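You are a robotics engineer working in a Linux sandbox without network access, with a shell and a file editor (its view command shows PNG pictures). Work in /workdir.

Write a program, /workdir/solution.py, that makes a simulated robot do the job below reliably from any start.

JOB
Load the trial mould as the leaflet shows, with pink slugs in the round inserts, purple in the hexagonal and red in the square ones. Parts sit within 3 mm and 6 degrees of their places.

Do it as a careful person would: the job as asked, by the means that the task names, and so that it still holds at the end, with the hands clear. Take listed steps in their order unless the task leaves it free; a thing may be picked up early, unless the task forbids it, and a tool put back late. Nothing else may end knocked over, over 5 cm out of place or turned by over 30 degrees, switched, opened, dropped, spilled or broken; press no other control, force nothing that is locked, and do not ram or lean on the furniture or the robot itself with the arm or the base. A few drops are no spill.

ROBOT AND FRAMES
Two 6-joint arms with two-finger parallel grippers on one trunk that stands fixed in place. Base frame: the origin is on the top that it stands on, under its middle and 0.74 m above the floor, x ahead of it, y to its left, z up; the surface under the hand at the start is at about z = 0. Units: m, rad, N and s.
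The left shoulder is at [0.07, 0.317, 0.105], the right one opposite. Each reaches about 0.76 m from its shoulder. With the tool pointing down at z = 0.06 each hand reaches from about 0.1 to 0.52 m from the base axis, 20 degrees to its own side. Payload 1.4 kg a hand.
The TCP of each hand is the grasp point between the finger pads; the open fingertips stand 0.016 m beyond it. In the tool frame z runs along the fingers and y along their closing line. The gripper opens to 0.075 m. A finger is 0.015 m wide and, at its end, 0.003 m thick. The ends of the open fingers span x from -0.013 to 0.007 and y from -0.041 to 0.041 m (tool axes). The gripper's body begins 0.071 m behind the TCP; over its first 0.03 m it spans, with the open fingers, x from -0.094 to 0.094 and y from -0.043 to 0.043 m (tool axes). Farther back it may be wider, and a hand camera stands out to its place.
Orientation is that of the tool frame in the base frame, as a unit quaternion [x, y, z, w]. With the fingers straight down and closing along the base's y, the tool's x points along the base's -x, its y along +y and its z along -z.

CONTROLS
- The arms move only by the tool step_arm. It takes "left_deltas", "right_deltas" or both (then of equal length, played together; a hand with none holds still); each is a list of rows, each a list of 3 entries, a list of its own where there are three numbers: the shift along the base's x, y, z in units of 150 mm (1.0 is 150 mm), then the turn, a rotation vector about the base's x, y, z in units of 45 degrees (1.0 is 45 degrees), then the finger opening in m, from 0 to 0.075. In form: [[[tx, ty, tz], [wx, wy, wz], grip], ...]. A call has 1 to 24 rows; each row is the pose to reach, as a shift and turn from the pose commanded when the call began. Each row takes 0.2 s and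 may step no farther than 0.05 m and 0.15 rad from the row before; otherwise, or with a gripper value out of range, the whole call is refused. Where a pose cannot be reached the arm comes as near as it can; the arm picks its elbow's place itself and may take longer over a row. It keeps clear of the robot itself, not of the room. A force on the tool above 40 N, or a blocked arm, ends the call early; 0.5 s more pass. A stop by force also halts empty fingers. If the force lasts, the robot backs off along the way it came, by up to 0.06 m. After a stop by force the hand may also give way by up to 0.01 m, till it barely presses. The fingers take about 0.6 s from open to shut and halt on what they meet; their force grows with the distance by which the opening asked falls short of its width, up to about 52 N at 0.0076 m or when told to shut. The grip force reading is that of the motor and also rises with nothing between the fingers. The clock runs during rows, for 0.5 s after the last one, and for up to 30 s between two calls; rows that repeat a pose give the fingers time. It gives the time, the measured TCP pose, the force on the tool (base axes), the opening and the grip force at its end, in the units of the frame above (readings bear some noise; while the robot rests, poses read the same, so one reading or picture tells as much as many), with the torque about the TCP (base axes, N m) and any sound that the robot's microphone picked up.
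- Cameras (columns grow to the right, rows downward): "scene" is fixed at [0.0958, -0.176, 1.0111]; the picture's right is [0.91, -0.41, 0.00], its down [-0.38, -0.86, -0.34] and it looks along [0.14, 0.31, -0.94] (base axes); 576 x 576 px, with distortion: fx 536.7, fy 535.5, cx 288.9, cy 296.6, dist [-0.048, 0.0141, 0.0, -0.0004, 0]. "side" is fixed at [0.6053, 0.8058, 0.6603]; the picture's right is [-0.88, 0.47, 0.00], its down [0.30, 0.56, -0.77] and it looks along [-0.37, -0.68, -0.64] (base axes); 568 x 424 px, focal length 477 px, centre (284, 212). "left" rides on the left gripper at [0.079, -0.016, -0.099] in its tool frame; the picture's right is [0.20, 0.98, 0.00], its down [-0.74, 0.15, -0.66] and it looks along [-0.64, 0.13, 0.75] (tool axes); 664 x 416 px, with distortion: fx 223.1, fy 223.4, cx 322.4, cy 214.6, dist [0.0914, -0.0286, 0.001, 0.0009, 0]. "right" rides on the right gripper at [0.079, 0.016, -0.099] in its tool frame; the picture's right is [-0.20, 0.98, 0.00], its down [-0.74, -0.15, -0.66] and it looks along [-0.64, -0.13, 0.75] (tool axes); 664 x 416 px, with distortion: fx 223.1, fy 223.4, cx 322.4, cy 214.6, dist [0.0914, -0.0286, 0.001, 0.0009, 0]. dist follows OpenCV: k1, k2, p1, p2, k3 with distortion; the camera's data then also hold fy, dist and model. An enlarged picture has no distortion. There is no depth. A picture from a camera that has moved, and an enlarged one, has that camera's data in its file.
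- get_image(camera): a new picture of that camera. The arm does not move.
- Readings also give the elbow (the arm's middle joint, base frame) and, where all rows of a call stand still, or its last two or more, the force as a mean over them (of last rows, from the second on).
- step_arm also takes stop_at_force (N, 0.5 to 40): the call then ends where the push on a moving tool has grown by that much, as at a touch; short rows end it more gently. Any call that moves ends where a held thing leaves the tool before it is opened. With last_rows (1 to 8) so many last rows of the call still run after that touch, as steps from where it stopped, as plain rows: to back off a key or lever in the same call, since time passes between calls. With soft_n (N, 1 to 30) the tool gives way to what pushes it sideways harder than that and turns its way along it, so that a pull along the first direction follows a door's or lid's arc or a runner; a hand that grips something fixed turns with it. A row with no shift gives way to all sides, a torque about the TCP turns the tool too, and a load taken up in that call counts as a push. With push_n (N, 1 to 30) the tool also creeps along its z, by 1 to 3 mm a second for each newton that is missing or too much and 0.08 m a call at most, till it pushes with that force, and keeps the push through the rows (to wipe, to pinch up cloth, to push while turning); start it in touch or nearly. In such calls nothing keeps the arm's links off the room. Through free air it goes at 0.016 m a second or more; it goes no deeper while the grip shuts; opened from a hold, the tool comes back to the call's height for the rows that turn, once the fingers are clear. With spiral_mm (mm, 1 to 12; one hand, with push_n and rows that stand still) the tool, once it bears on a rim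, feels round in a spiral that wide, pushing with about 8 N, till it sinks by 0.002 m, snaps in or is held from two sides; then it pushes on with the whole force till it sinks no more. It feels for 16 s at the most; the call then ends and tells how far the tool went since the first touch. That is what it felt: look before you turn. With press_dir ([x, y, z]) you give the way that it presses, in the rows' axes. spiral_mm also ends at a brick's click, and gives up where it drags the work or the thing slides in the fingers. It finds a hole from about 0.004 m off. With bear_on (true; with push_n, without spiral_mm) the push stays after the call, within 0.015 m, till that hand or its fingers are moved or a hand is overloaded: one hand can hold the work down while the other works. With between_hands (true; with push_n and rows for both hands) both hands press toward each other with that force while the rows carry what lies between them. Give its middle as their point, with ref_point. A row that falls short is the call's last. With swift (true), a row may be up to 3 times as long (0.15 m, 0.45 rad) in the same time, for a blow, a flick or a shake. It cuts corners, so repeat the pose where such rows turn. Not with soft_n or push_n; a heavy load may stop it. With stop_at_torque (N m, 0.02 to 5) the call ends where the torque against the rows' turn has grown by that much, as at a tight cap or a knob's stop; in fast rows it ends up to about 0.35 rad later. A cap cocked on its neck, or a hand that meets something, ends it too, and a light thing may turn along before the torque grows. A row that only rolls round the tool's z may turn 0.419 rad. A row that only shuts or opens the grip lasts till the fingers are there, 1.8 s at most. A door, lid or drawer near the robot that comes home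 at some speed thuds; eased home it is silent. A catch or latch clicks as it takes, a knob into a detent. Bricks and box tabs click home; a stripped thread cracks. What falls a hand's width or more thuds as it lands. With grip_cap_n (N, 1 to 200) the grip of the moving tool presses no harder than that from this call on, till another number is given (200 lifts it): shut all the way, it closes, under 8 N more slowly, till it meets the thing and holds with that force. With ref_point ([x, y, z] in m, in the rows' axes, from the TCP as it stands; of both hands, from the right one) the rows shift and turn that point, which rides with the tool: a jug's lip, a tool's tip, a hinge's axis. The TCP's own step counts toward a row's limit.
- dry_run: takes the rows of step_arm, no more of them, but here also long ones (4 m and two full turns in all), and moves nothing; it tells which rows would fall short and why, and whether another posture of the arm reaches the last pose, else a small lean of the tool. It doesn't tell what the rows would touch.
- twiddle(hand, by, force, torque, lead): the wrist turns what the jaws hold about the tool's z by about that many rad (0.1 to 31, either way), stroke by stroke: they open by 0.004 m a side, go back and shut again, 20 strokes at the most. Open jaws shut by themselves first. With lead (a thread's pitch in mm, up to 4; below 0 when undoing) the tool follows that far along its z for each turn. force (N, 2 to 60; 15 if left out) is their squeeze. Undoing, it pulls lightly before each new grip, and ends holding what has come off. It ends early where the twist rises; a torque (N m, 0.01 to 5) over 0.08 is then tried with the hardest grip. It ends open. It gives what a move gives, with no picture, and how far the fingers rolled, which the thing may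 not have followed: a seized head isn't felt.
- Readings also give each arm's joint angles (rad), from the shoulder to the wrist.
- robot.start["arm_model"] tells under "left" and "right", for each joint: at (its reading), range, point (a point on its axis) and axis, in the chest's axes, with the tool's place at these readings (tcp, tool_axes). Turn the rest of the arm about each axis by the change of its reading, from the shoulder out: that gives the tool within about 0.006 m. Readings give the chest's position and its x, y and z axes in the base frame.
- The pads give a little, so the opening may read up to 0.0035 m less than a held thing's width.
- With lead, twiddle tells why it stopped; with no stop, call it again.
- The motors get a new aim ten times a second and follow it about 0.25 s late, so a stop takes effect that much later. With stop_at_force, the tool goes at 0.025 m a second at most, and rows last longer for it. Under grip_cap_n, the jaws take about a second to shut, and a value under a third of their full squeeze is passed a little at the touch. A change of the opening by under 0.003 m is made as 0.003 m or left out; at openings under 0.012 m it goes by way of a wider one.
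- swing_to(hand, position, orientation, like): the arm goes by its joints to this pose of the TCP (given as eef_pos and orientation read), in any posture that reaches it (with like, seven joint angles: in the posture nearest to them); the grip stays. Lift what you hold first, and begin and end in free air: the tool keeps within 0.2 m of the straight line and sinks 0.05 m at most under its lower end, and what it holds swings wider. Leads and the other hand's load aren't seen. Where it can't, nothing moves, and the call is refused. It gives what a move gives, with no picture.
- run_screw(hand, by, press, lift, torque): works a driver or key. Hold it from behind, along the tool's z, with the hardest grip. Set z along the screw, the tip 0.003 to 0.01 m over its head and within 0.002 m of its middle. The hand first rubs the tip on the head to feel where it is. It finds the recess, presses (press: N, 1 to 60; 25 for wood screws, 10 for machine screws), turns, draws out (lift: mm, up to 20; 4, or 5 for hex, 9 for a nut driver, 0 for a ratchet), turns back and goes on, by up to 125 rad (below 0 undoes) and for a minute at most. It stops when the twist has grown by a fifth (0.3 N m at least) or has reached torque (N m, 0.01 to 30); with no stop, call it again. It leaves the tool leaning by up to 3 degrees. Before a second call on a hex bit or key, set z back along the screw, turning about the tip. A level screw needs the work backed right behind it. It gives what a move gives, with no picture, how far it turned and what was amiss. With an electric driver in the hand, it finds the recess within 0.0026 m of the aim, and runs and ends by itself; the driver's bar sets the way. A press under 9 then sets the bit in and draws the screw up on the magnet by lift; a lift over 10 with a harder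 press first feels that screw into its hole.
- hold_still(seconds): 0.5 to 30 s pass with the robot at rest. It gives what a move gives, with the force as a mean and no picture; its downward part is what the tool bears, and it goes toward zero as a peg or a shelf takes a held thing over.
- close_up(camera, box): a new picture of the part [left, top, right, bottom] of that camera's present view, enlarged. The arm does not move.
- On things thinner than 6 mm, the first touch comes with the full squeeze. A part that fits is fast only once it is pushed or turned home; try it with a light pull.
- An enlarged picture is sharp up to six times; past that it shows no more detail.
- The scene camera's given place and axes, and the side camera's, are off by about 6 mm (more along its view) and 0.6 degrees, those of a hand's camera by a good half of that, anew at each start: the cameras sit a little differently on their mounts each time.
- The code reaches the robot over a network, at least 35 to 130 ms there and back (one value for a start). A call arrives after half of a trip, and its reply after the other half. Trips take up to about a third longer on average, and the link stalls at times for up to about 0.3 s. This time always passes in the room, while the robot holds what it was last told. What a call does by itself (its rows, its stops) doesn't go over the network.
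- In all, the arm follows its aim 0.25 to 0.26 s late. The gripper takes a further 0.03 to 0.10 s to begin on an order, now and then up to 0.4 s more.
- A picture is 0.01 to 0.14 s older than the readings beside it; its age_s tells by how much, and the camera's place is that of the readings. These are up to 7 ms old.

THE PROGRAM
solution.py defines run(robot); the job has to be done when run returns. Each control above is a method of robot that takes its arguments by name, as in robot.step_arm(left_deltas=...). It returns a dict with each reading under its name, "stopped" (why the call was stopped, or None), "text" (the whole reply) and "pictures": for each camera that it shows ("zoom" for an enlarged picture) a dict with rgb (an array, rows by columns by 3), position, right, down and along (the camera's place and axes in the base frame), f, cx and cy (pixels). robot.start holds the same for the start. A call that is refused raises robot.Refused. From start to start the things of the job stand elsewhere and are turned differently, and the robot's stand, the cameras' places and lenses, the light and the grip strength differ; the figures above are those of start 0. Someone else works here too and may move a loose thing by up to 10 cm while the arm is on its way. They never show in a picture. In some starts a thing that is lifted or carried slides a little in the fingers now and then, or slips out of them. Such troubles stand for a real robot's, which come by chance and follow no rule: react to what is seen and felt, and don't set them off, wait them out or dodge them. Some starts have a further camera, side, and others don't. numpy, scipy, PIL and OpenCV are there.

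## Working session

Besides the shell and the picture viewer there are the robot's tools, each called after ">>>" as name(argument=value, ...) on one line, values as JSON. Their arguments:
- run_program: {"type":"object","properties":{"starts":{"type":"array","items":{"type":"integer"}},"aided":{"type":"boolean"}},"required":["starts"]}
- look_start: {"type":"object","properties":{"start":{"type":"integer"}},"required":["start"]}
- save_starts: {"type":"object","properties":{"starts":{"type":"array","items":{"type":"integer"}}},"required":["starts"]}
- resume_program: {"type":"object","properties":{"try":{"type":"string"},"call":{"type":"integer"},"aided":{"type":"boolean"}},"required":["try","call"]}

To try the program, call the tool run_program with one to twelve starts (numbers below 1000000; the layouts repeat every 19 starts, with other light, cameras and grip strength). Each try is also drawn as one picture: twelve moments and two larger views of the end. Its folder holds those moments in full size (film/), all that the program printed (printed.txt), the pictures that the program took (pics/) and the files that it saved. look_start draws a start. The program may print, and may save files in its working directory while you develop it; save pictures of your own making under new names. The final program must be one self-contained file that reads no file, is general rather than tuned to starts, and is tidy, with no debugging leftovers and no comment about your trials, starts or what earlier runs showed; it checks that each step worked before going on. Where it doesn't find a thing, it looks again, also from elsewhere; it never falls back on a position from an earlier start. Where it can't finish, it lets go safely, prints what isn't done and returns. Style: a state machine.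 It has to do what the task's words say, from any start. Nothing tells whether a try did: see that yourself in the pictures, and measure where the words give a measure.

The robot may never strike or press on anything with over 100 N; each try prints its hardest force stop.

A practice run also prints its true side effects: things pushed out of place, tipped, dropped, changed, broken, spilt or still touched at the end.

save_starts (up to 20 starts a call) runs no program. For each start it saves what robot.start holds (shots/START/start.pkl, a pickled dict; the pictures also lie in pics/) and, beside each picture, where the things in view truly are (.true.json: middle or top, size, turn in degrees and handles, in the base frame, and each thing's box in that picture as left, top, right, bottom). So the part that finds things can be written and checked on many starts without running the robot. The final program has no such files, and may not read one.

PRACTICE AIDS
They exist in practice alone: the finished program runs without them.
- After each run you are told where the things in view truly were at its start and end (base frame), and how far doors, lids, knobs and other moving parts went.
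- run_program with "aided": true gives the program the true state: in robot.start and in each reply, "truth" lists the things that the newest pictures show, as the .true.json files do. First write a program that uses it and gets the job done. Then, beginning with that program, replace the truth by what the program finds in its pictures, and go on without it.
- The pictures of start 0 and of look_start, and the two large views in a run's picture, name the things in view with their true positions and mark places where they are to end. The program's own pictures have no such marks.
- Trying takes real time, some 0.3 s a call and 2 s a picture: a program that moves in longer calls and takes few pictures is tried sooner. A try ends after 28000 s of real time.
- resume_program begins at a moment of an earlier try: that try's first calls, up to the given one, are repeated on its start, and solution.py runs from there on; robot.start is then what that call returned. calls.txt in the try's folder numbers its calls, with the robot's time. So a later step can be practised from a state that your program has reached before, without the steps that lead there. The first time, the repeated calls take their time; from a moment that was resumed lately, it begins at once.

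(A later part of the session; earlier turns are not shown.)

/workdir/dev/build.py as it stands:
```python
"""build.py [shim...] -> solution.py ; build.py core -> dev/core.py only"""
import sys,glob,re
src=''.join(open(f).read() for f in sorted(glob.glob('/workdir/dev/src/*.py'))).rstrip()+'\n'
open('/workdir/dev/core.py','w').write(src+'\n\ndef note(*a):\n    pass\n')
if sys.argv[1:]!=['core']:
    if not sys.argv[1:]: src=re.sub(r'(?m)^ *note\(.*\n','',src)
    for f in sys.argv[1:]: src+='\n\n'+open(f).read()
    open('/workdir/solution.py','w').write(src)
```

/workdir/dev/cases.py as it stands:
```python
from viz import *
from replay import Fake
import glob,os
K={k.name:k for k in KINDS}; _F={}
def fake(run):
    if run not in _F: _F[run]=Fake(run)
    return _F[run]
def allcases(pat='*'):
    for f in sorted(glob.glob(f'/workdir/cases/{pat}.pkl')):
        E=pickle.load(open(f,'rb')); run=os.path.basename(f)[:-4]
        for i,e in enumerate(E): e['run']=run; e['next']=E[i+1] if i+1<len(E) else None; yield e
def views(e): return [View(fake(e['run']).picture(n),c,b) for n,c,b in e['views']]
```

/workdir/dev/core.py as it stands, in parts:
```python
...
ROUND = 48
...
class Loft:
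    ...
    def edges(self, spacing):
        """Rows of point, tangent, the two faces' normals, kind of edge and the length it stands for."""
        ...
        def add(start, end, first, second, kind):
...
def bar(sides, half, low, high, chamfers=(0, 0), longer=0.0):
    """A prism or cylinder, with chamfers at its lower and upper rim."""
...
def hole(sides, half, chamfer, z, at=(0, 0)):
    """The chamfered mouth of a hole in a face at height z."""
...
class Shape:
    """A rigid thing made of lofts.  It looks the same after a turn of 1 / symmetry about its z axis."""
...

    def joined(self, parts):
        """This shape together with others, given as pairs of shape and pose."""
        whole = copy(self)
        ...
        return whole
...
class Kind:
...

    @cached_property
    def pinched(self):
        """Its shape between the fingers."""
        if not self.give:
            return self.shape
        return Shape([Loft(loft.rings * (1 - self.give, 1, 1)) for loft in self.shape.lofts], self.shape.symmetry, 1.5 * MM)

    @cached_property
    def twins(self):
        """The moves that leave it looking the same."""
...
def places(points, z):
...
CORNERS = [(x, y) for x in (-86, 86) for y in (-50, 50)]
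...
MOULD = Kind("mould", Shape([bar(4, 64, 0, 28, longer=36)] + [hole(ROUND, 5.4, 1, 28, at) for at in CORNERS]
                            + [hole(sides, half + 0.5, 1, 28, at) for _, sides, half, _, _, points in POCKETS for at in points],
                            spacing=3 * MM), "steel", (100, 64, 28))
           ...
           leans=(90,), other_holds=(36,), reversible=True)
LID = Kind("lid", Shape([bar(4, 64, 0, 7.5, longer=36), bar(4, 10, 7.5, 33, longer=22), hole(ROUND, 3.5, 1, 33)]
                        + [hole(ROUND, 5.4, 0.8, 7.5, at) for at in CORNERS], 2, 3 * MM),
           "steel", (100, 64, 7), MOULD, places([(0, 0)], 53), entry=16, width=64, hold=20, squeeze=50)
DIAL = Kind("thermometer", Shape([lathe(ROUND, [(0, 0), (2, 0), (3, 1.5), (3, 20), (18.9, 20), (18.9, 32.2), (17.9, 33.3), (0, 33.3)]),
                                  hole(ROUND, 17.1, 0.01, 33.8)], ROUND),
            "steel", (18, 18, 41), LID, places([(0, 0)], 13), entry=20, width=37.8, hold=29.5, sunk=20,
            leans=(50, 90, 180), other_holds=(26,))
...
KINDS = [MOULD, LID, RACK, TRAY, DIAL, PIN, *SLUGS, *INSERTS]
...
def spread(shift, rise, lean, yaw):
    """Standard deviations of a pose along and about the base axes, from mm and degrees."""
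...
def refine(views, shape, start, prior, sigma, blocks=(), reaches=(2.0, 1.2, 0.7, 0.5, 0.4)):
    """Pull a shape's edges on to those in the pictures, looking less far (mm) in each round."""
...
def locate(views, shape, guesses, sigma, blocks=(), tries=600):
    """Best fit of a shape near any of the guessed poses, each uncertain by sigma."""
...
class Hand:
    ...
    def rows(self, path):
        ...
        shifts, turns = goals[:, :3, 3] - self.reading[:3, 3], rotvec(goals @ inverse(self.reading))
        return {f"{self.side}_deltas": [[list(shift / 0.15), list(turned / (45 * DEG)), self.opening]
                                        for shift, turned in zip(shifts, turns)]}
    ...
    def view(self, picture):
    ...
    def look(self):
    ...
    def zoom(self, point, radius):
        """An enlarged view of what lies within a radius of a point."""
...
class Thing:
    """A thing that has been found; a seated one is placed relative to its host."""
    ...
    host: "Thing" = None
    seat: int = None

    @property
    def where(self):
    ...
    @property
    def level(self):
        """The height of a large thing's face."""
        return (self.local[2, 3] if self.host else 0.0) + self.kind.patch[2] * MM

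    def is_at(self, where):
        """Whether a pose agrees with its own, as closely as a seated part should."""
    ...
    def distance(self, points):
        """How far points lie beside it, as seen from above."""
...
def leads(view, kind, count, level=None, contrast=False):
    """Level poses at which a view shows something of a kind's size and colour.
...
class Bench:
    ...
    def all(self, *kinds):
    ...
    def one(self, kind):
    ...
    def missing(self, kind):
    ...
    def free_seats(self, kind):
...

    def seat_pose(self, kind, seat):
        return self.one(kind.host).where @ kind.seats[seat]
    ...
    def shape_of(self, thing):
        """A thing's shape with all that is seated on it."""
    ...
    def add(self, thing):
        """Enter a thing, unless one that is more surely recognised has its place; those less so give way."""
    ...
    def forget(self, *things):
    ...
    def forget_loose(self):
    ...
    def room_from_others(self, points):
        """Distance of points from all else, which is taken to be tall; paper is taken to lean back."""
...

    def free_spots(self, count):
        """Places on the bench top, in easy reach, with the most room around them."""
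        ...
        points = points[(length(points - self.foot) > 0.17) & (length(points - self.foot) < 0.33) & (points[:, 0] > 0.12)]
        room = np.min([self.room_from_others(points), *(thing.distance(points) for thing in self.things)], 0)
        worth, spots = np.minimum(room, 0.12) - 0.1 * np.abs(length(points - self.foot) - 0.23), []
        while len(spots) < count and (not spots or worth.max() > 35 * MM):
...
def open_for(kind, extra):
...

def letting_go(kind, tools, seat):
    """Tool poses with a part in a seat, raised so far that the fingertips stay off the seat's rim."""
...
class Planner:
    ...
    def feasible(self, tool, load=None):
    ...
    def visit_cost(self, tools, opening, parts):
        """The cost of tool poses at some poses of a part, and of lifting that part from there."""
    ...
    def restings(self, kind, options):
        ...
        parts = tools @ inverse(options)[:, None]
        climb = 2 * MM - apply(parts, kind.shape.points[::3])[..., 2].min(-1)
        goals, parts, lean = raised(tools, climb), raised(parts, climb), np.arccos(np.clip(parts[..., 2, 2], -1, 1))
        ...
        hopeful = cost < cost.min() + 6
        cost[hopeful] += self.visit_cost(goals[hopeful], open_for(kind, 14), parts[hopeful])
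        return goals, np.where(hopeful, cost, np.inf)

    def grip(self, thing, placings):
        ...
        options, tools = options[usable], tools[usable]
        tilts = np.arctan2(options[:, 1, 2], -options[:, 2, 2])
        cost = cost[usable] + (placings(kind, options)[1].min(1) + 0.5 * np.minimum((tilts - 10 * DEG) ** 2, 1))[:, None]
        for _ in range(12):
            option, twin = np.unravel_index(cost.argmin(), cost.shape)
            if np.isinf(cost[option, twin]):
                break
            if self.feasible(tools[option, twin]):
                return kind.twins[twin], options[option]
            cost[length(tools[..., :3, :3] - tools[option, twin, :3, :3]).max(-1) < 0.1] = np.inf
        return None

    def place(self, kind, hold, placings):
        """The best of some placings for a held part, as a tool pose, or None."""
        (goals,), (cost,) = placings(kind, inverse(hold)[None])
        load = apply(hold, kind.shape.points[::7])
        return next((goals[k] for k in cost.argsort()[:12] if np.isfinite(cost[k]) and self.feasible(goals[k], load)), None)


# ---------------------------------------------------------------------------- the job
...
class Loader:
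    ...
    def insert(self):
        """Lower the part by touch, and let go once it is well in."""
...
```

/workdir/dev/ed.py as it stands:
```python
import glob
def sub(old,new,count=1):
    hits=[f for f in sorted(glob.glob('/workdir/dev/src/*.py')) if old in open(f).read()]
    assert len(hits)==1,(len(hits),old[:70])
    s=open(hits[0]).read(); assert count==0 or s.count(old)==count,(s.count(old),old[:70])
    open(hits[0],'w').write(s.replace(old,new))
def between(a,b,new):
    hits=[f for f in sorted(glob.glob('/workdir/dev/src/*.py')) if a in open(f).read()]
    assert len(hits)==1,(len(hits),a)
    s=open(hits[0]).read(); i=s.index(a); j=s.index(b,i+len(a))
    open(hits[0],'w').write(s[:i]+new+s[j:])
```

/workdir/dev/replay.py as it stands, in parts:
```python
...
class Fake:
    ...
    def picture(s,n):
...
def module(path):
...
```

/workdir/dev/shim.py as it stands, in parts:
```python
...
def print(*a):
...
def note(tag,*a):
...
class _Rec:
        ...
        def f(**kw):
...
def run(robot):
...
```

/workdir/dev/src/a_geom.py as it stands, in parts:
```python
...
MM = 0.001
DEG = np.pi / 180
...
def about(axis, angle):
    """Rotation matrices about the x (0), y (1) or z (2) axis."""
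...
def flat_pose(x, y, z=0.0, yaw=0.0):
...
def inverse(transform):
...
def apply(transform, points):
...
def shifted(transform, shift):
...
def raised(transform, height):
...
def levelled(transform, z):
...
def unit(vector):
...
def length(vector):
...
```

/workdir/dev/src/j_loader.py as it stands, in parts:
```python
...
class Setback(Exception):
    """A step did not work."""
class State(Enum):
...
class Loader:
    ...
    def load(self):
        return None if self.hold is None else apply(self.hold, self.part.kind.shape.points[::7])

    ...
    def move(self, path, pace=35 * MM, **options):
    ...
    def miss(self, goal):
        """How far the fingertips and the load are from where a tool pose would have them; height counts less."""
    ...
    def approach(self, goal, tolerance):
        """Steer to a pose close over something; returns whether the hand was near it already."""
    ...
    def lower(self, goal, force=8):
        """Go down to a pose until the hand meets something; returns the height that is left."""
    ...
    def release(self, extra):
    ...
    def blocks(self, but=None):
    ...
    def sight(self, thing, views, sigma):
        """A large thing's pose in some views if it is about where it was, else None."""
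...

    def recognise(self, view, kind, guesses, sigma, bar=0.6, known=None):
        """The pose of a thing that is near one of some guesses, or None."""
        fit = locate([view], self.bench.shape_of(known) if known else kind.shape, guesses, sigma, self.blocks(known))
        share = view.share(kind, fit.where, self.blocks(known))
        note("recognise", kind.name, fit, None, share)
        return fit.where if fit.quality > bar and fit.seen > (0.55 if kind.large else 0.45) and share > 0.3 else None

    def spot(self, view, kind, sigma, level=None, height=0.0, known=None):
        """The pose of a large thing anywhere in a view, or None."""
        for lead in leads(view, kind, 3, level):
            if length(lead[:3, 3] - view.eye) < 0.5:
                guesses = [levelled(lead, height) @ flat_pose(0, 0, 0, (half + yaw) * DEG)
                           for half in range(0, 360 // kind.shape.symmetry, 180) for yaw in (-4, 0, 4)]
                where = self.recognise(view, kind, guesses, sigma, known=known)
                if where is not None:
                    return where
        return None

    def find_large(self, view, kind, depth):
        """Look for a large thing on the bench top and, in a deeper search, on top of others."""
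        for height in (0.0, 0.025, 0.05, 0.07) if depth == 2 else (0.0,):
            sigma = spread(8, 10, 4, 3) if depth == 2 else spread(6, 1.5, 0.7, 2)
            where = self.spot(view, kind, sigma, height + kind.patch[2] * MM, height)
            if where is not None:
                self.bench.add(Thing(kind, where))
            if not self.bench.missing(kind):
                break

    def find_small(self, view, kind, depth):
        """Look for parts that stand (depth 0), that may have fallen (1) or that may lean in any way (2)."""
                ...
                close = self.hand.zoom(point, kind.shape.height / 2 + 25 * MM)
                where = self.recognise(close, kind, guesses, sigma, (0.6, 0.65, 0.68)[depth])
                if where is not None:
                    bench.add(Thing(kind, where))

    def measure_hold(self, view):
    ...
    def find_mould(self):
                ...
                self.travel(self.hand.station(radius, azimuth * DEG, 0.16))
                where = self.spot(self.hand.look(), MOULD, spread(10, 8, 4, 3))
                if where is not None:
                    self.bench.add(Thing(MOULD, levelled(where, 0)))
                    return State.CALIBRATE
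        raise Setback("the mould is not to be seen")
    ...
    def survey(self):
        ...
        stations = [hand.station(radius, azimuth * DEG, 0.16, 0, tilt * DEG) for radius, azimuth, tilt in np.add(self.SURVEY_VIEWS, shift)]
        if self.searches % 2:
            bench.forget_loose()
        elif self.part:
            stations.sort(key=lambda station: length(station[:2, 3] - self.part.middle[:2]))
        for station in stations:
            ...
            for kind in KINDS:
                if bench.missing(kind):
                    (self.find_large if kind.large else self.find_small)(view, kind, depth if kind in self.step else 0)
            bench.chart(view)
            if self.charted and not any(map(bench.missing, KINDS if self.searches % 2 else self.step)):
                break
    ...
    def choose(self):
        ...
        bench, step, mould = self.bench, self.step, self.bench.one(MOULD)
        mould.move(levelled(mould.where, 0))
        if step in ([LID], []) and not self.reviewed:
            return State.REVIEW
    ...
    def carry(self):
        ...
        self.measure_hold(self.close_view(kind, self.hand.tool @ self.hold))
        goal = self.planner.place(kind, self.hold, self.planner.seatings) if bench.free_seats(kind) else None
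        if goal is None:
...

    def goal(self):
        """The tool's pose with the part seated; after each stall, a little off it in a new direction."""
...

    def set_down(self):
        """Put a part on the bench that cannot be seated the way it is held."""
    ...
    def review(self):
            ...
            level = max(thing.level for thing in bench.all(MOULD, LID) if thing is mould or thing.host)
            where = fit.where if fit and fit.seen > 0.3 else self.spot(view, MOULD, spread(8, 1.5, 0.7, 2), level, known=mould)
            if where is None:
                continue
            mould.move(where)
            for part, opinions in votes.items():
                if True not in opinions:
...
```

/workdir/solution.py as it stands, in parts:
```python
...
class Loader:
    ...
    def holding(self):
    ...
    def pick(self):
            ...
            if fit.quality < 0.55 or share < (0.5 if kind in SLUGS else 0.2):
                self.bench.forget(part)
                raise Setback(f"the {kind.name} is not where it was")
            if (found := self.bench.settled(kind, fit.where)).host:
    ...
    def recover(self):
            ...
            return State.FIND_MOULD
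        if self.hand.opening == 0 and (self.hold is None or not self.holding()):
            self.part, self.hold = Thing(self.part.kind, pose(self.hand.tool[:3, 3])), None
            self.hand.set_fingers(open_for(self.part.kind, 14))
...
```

```bash
cd /workdir && cat > dev/t5.py <<'EOF'
import sys,time; sys.path.insert(0,'/workdir/dev')
from cases import *
E=[e for e in allcases('014*') if e['kind']=='lid' and e['tag'] in('pick','hold','check','inspect') and e['q']>.6]
V=[views(e) for e in E]; print(len(E))
def lid(t,top,hw=10,hl=32,r=3.5,c=1,hr=5.4,hc=.8):
    return Shape([bar(4,64,0,t,longer=36),bar(4,hw,t,top,longer=hl-hw),hole(ROUND,r,c,top)]+[hole(ROUND,hr,hc,t,at) for at in CORNERS],2,3*MM)
for a in [(7.5,33),(8,34),(8,33),(7,33),(8,34,11),(8,33,11),(7.5,33,11),(8,34,10.5),(8,34,10,32,3.5,.5),(8,34,10,32,3.5,1,5.4,1.0),(8,34,10,32,3.5,1,5.5,1.2),(8,34,10,32,3.5,1,5.4,.4)]:
    s=lid(*a); F=[refine(v,s,e['where'],e['where'],spread(3,3,2,2),e['blocks']) for e,v in zip(E,V)]
    print(a,'q %.3f'%np.mean([f.quality for f in F]),'seated z',np.round([f.where[2,3]/MM for f,e in zip(F,E) if e['tag']=='inspect'],1))
EOF
python dev/t5.py
```

```text
36
(7.5, 33) q 0.771 seated z [53.4 53.4 53.5 54. ]
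(8, 34) q 0.778 seated z [52.9 52.9 52.9 53.5]
(8, 33) q 0.764 seated z [52.9 52.9 53.  53.5]
(7, 33) q 0.774 seated z [53.9 53.9 53.9 54.5]
(8, 34, 11) q 0.858 seated z [52.9 52.9 52.9 53.4]
(8, 33, 11) q 0.812 seated z [52.9 53.  53.  53.6]
(7.5, 33, 11) q 0.853 seated z [53.4 53.5 53.5 54. ]
(8, 34, 10.5) q 0.843 seated z [52.8 52.9 52.9 53.4]
(8, 34, 10, 32, 3.5, 0.5) q 0.775 seated z [52.9 52.9 52.9 53.5]
(8, 34, 10, 32, 3.5, 1, 5.4, 1.0) q 0.772 seated z [52.9 52.9 52.9 53.5]
(8, 34, 10, 32, 3.5, 1, 5.5, 1.2) q 0.760 seated z [52.8 52.9 52.9 53.5]
(8, 34, 10, 32, 3.5, 1, 5.4, 0.4) q 0.782 seated z [52.8 52.9 52.9 53.5]
```

```bash
cd /workdir && cat > /tmp/e3.py <<'EOF'
import sys; sys.path.insert(0,'dev')
from ed import *
sub('''Shape([bar(4, 64, 0, 7.5, longer=36), bar(4, 10, 7.5, 33, longer=22), hole(ROUND, 3.5, 1, 33)]
                        + [hole(ROUND, 5.4, 0.8, 7.5, at) for at in CORNERS], 2, 3 * MM),
           "steel", (100, 64, 7),''','''Shape([bar(4, 64, 0, 8, longer=36), bar(4, 11, 8, 34, longer=21), hole(ROUND, 3.5, 1, 34)]
                        + [hole(ROUND, 5.4, 0.5, 8, at) for at in CORNERS], 2, 3 * MM),
           "steel", (100, 64, 8),''')
sub('places([(0, 0)], 13), entry=20','places([(0, 0)], 14), entry=20')
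sub('''    def joined(self, parts):''','''    @cached_property
    def probes(self):
        """A few points that are spread over the whole shape."""
        points, chosen = np.vstack([self.points, self.edges[:, :3]]), [0]
        for _ in range(40):
            chosen.append(length(points[:, None] - points[chosen]).min(1).argmax())
        return points[chosen]

    def joined(self, parts):''')
sub('apply(hold, kind.shape.points[::7])','apply(hold, kind.shape.probes)')
sub('apply(self.hold, self.part.kind.shape.points[::7])','apply(self.hold, self.part.kind.shape.probes)')
sub('kind.shape.points[::3])[..., 2]','kind.shape.probes)[..., 2]')
sub('''    def free_spots(self, count):''','''    def room_around(self, points):
        """Distance of points from everything, as seen from above."""
        return np.min([self.room_from_others(points * (1, 1, 0)), *(thing.distance(points) for thing in self.things)], 0)

    def free_spots(self, count):''')
sub('''        room = np.min([self.room_from_others(points), *(thing.distance(points) for thing in self.things)], 0)
        worth, spots = np.minimum(room, 0.12) -''','''        worth, spots = np.minimum(self.room_around(points), 0.12) -''')
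sub('''        cost[hopeful] += self.visit_cost(goals[hopeful], open_for(kind, 14), parts[hopeful])
''','''        room = self.bench.room_around(apply(parts[hopeful], kind.shape.probes)).min(-1)
        cost[hopeful] += self.visit_cost(goals[hopeful], open_for(kind, 14), parts[hopeful]) + 10 * np.maximum(1 - room / 0.02, 0) ** 2
''')
between('''        tilts = np.arctan2(options[:, 1, 2]''','''    def place(self''','''        tilts = np.arctan2(options[:, 1, 2], -options[:, 2, 2])
        cost = cost[usable] + 0.5 * np.minimum((tilts[:, None] - 10 * DEG) ** 2, 1)
        goals, prices = placings(kind, options)
        for _ in range(16):
            total = cost + prices.min(1, keepdims=True)
            option, twin = np.unravel_index(total.argmin(), total.shape)
            if np.isinf(total[option, twin]):
                break
            tool, goal = tools[option, twin], goals[option, prices[option].argmin()]
            if not self.feasible(tool):
                cost[alike(tools, tool)] = np.inf
            elif not self.feasible(goal):
                prices[alike(goals, goal)] = np.inf
            else:
                return kind.twins[twin], options[option]
        return None

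''')
sub('''def letting_go(kind''','''def alike(tools, tool):
    """Which tool poses hardly differ from one."""
    return (length(tools[..., :3, 3] - tool[:3, 3]) < 20 * MM) & (length(tools[..., :3, :3] - tool[:3, :3]).max(-1) < 0.08)


def letting_go(kind''')
sub('''        return {f"{self.side}_deltas": [[list(shift''','''        for row in range(1, len(turns)):
            if length(turns[row] - turns[row - 1]) > np.pi:
                turns[row] -= 2 * np.pi * unit(turns[row])
        return {f"{self.side}_deltas": [[list(shift''')
# align / insert
between('''    def goal(self):''','''    def set_down(self):''','''    def goals(self):
        """The tool's poses with the part seated and where it is let go; after a stall, a little off in a new direction."""
        kind, aside = self.part.kind, min(self.stalls, 1) * MM * about(2, 2.4 * self.stalls)[0]
        seated = shifted(self.target.where @ inverse(self.hold), aside)
        return seated, letting_go(kind, seated, self.bench.seat_pose(kind, self.target.seat))

    def align(self):
        """Steer the part over its seat, with both in the same picture."""
        kind, hand, host = self.part.kind, self.hand, self.target.host
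        for _ in range(8):
            views = [hand.look()]
            if not kind.large:
                views.append(hand.zoom(apply(hand.tool @ self.hold, kind.shape.middle) - kind.shape.middle, 45 * MM))
            self.measure_hold(views[-1])
            self.bench.level()
            fit = self.sight(host, views, spread(3, 0.7, 0.1, 1.5) if kind.large else spread(3, 1.5, 0.4, 1.5))
            if fit is None:
                raise Setback(f"the {host.kind.name} is not where it was")
            host.move(fit.where)
            seated, low = self.goals()
            if np.isinf(self.planner.cost(raised(low[None], 3 * MM), hand.width)[0]):
                raise Setback(f"the {kind.name} has slid in the fingers")
            hover = raised(seated, (kind.entry + 5) * MM)
            note("miss", self.miss(hover) / MM)
            if self.approach(hover, (1.2 if kind.large else 0.8) * MM):
                return State.INSERT
        raise Setback(f"the {kind.name} does not come to rest over its seat")

    def insert(self):
        """Lower the part by touch, and let go once it is well in; where it catches, ease off, correct and try again."""
        kind, (seated, low) = self.part.kind, self.goals()
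        goal = raised(low, -1 * MM)
        for _ in range(5):
            left = self.lower(goal)
            note("left", left / MM, self.miss(raised(goal, left)) / MM, (goal[2, 3] - seated[2, 3]) / MM)
            if self.hand.tool[2, 3] - seated[2, 3] < (kind.entry - 6) * MM:
                break
            self.move([raised(goal, left + 2 * MM)], 5 * MM)
        else:
            self.stalls += 1
            self.move([raised(seated, (kind.entry + 5) * MM)], 5 * MM)
            if self.stalls % 3 == 0:
                raise Setback(f"the {kind.name} does not go in")
            return State.ALIGN
        if left > 3 * MM and not kind.give:
            left = self.lower(raised(self.hand.tool, -left), 14)
            note("left2", left / MM)
        self.part = replace(self.target, local=kind.seats[self.target.seat])
        self.release(9)
        return State.CHECK

''')
sub('''if bench.free_seats(kind) else None''','''if bench.free_seats(kind) and self.stalls < 6 else None''')
sub('''        mould.move(levelled(mould.where, 0))
''','''        bench.level()
''')
sub('''    def seat_pose(self, kind, seat):''','''    def level(self):
        """Take the mould to lie flat on the bench top again."""
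        self.one(MOULD).move(levelled(self.one(MOULD).where, 0))

    def seat_pose(self, kind, seat):''')
# best sighting of large things
sub('''    seat: int = None
''','''    seat: int = None
    merit: float = 0.0      # of the fit that found it
''')
between('''    def recognise(self, view''','''    def find_small(''','''    def recognise(self, view, kind, guesses, sigma, bar=0.6, known=None):
        """A thing that is near one of some guesses, or None."""
        fit = locate([view], self.bench.shape_of(known) if known else kind.shape, guesses, sigma, self.blocks(known))
        share = view.share(kind, fit.where, self.blocks(known))
        note("recognise", kind.name, fit, None, share)
        if fit.quality > bar and fit.seen > (0.55 if kind.large else 0.45) and share > 0.3:
            return Thing(kind, fit.where, merit=fit.merit)
        return None

    def spot(self, view, kind, sigma, level=None, height=0.0):
        """The best match for a large thing anywhere in a view, or None."""
        found = []
        for lead in leads(view, kind, 3, level):
            if length(lead[:3, 3] - view.eye) < 0.5:
                guesses = [levelled(lead, height) @ flat_pose(0, 0, 0, (half + yaw) * DEG)
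                           for half in range(0, 360 // kind.shape.symmetry, 180) for yaw in (-4, 0, 4)]
                found.append(self.recognise(view, kind, guesses, sigma, known=self.bench.one(kind)))
        return max(filter(None, found), key=lambda thing: thing.merit, default=None)

    def find_large(self, view, kind, depth):
        """Look for a better match of a large thing on the bench top and, in a deeper search, on top of others."""
        for height in (0.0, 0.025, 0.05, 0.07) if depth == 2 else (0.0,):
            sigma = spread(8, 10, 4, 3) if depth == 2 else spread(6, 1.5, 0.7, 2)
            thing, known = self.spot(view, kind, sigma, height + kind.patch[2] * MM, height), self.bench.one(kind)
            if thing and (not known or thing.merit > known.merit):
                self.bench.forget(*self.bench.all(kind))
                self.bench.add(thing)

''')
sub('''                where = self.recognise(close, kind, guesses, sigma, (0.6, 0.65, 0.68)[depth])
                if where is not None:
                    bench.add(Thing(kind, where))
''','''                if thing := self.recognise(close, kind, guesses, sigma, (0.6, 0.65, 0.68)[depth]):
                    bench.add(thing)
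''')
sub('''                where = self.spot(self.hand.look(), MOULD, spread(10, 8, 4, 3))
                if where is not None:
                    self.bench.add(Thing(MOULD, levelled(where, 0)))
''','''                if mould := self.spot(self.hand.look(), MOULD, spread(10, 8, 4, 3)):
                    self.bench.add(mould)
                    self.bench.level()
''')
sub('''            where = fit.where if fit and fit.seen > 0.3 else self.spot(view, MOULD, spread(8, 1.5, 0.7, 2), level, known=mould)
            if where is None:
                continue
            mould.move(where)
''','''            found = fit if fit and fit.seen > 0.3 else self.spot(view, MOULD, spread(8, 1.5, 0.7, 2), level)
            if not found:
                continue
            mould.move(found.where)
''')
sub('''                if bench.missing(kind):
                    (self.find_large if kind.large else self.find_small)(view, kind, depth if kind in self.step else 0)
''','''                if bench.missing(kind) or afresh and kind.large and kind is not MOULD and not bench.one(kind).host:
                    (self.find_large if kind.large else self.find_small)(view, kind, depth if kind in self.step else 0)
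''')
sub('''        if self.searches % 2:
            bench.forget_loose()
        elif self.part:
''','''        afresh = self.searches % 2 or not self.charted
        if afresh:
            bench.forget_loose()
        elif self.part:
''')
sub('''            if self.charted and not any(map(bench.missing, KINDS if self.searches % 2 else self.step)):''','''            if not afresh and not any(map(bench.missing, self.step)):''')
EOF
python /tmp/e3.py && python dev/build.py dev/shim.py && python -c "import solution" && sed -n '/def survey/,/def choose/p' dev/src/j_loader.py
```

```text
    def survey(self):
        """Look over the bench for all that is missing: first near the last part, then afresh, and so on."""
        hand, bench = self.hand, self.bench
        hand.opening = Hand.WIDE
        depth, *shift = self.SEARCHES[self.searches] if self.charted else (0, 0, 0, 0)
        stations = [hand.station(radius, azimuth * DEG, 0.16, 0, tilt * DEG) for radius, azimuth, tilt in np.add(self.SURVEY_VIEWS, shift)]
        afresh = self.searches % 2 or not self.charted
        if afresh:
            bench.forget_loose()
        elif self.part:
            stations.sort(key=lambda station: length(station[:2, 3] - self.part.middle[:2]))
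        for station in stations:
            if self.searches and self.planner.cost(station[None], Hand.WIDE)[0] > 2:
                continue
            self.travel(station)
            view = hand.look()
            if not self.charted:
                self.learn(view)
                view = hand.view(view.picture)
            for kind in KINDS:
                if bench.missing(kind) or afresh and kind.large and kind is not MOULD and not bench.one(kind).host:
                    (self.find_large if kind.large else self.find_small)(view, kind, depth if kind in self.step else 0)
            bench.chart(view)
            if not afresh and not any(map(bench.missing, self.step)):
                break
        self.searches += self.charted
        self.charted = True
        return State.CHOOSE

    def choose(self):
```

```bash
cd /workdir && cat > /tmp/e4.py <<'EOF'
import sys; sys.path.insert(0,'dev')
from ed import *
sub('''        if self.hand.opening == 0 and (self.hold is None or not self.holding()):
            self.part, self.hold''','''        self.bench.forget(*(thing for thing in self.bench.things if thing is self.part and not thing.host))
        if self.hand.opening == 0 and (self.hold is None or not self.holding()):
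            self.part, self.hold''')
sub('''                self.bench.forget(part)
                raise Setback(f"the {kind.name} is not where it was")''','''                raise Setback(f"the {kind.name} is not where it was")''')
EOF
python /tmp/e4.py && python dev/build.py dev/shim.py && python -c "import solution" && cat > /tmp/smoke.py <<'EOF'
import sys,os; sys.path.insert(0,'/workdir/dev')
from replay import *
os.chdir('/tmp')
r=Fake('014_start102',200); m=module('/workdir/solution.py')
try: m.run(r)
except End: pass
EOF
python /tmp/smoke.py; grep -v "q0.[0-4]" /tmp/notes.txt | tail -50 | cut -c1-100
```

```text
DIVERGED at 100 step_arm dry_run
99 calls, 48 s, 0 remarks

  0 FIND_MOULD  t=0
  3  recognise mould q0.85 s0.84 c0.90 at(278 -312 -0.6|2.1)
  3 CALIBRATE  t=2
  5  learn mould q0.78 s0.92 c0.00 at(279 -311 0.8|1.9) d(1.5 0.9 0.8|1.9 -0.2)
  7  learn mould q0.78 s0.88 c0.00 at(287 -306 -0.1|0.4) d(-0.0 -0.3 -0.1|0.4 0.4)
  9  learn mould q0.75 s0.70 c0.00 at(291 -307 0.5|0.2) d(0.8 -0.5 0.5|0.2 -0.0)
 11  learn mould q0.77 s0.88 c0.00 at(288 -307 -0.1|0.2) d(-1.1 1.1 -0.1|0.2 0.1)
 13  learn mould q0.79 s0.76 c0.00 at(288 -306 0.2|0.4) d(-1.0 0.6 0.2|0.4 -0.3)
 15  learn mould q0.84 s0.52 c0.00 at(290 -306 0.2|0.3) d(0.2 1.0 0.2|0.3 -0.0)
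 17  learn mould q0.82 s0.85 c0.00 at(289 -307 0.4|0.1) d(0.1 -0.0 0.4|0.1 -0.1)
 17 SURVEY  t=6
 19  learn mould q0.86 s0.83 c0.00 at(287 -305 -0.3|0.3) d(-1.3 1.6 -0.3|0.3 0.1)
 19  recognise lid q0.51 s0.94 c0.80 at(245 -544 -8.4|1.7)
 19  recognise tray q0.68 s0.96 c0.81 at(242 -548 -3.8|0.4)
 20  recognise pink slug q0.90 s0.85 c1.00 at(278 -496 3.2|0.3)
 21  recognise pink slug q0.90 s0.92 c1.00 at(200 -586 3.5|0.2)
 22  recognise purple slug q0.93 s0.85 c0.94 at(230 -482 3.8|0.3)
 23  recognise purple slug q0.92 s0.87 c0.95 at(263 -548 3.0|0.3)
 24  recognise red slug q0.94 s0.88 c0.97 at(215 -534 3.6|0.3)
 25  recognise red slug q0.91 s0.90 c0.97 at(248 -600 2.8|0.3)
 26  recognise round insert q0.73 s0.84 c0.87 at(169 -259 -0.4|0.5)
 27  recognise round insert q0.82 s0.89 c0.76 at(454 10 1.2|0.3)
 28  recognise hexagonal insert q0.78 s0.87 c0.53 at(272 -121 1.1|0.4)
 35  recognise square insert q0.89 s0.90 c0.96 at(198 -77 1.7|0.4)
 37  recognise square insert q0.93 s0.86 c0.99 at(368 -68 0.7|0.3)
 39  learn mould q0.86 s0.83 c0.00 at(286 -306 -0.4|0.2) d(-1.7 1.3 -0.4|0.2 -0.0)
 39  recognise tray q0.74 s0.79 c0.99 at(241 -546 -3.0|0.4)
 47  learn mould q0.83 s0.56 c0.00 at(287 -307 -0.3|0.3) d(-0.9 0.6 -0.3|0.3 -0.0)
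 47  recognise tray q0.77 s0.82 c0.98 at(241 -545 -2.3|0.7)
 56  recognise lid q0.82 s0.87 c0.83 at(460 -508 -0.5|0.4)
 56  recognise lid q0.50 s0.64 c0.98 at(241 -541 -5.3|0.5)
 56  recognise tray q0.91 s0.61 c0.99 at(240 -544 -1.1|0.5)
 64  learn mould q0.87 s0.16 c0.00 at(288 -307 1.9|0.4) d(-0.0 -0.2 1.9|0.4 -0.2)
 64  recognise lid q0.71 s0.80 c0.83 at(459 -508 1.2|0.1)
 64  recognise rack q0.82 s0.67 c0.81 at(470 -196 -1.0|0.8)
 65  recognise thermometer q0.82 s0.86 c0.68 at(464 -298 8.5|0.2)
 66  recognise guide pin q0.92 s0.72 c0.92 at(466 -240 12.7|0.2)
 67  recognise guide pin q0.90 s0.74 c0.85 at(468 -192 12.7|0.2)
 68  recognise guide pin q0.91 s0.77 c0.84 at(471 -144 12.6|0.3)
 77  learn mould q0.86 s0.36 c0.00 at(289 -307 0.2|0.2) d(1.5 -0.1 0.2|0.2 -0.1)
 77  recognise lid q0.55 s0.74 c0.93 at(684 -182 -0.0|0.9)
 77  recognise rack q0.91 s0.78 c0.96 at(470 -196 0.8|0.8)
 83  learn mould q0.86 s0.07 c0.00 at(289 -306 0.7|0.4) d(1.2 0.9 0.7|0.4 -0.1)
 84  recognise guide pin q0.92 s0.56 c0.82 at(475 -95 13.5|0.2)
 89  learn mould q0.87 s0.76 c0.00 at(288 -306 -0.3|0.2) d(-0.2 0.5 -0.3|0.2 0.2)
 97  learn mould q0.86 s0.89 c0.00 at(287 -307 0.2|0.2) d(-0.8 -0.4 0.2|0.2 0.0)
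 97  recognise lid q0.80 s0.82 c0.79 at(457 -508 -0.8|0.1)
 97  recognise tray q0.68 s0.42 c0.99 at(239 -547 -1.0|0.4)
 98  recognise hexagonal insert q0.81 s0.89 c0.55 at(135 -51 1.0|0.3)
 98 CHOOSE  t=47
```

```bash
cd /workdir; ls; wc -l dev/src/* solution.py dev/shim.py
```

```text
cases
dev
pics
runs
shots
solution.py
start0
   107 dev/src/a_geom.py
   129 dev/src/c_shapes.py
   122 dev/src/d_parts.py
   216 dev/src/e_view.py
   114 dev/src/f_kin.py
    84 dev/src/g_hand.py
   251 dev/src/h_bench.py
   155 dev/src/i_plan.py
   514 dev/src/j_loader.py
  1732 solution.py
    38 dev/shim.py
  3462 total
```

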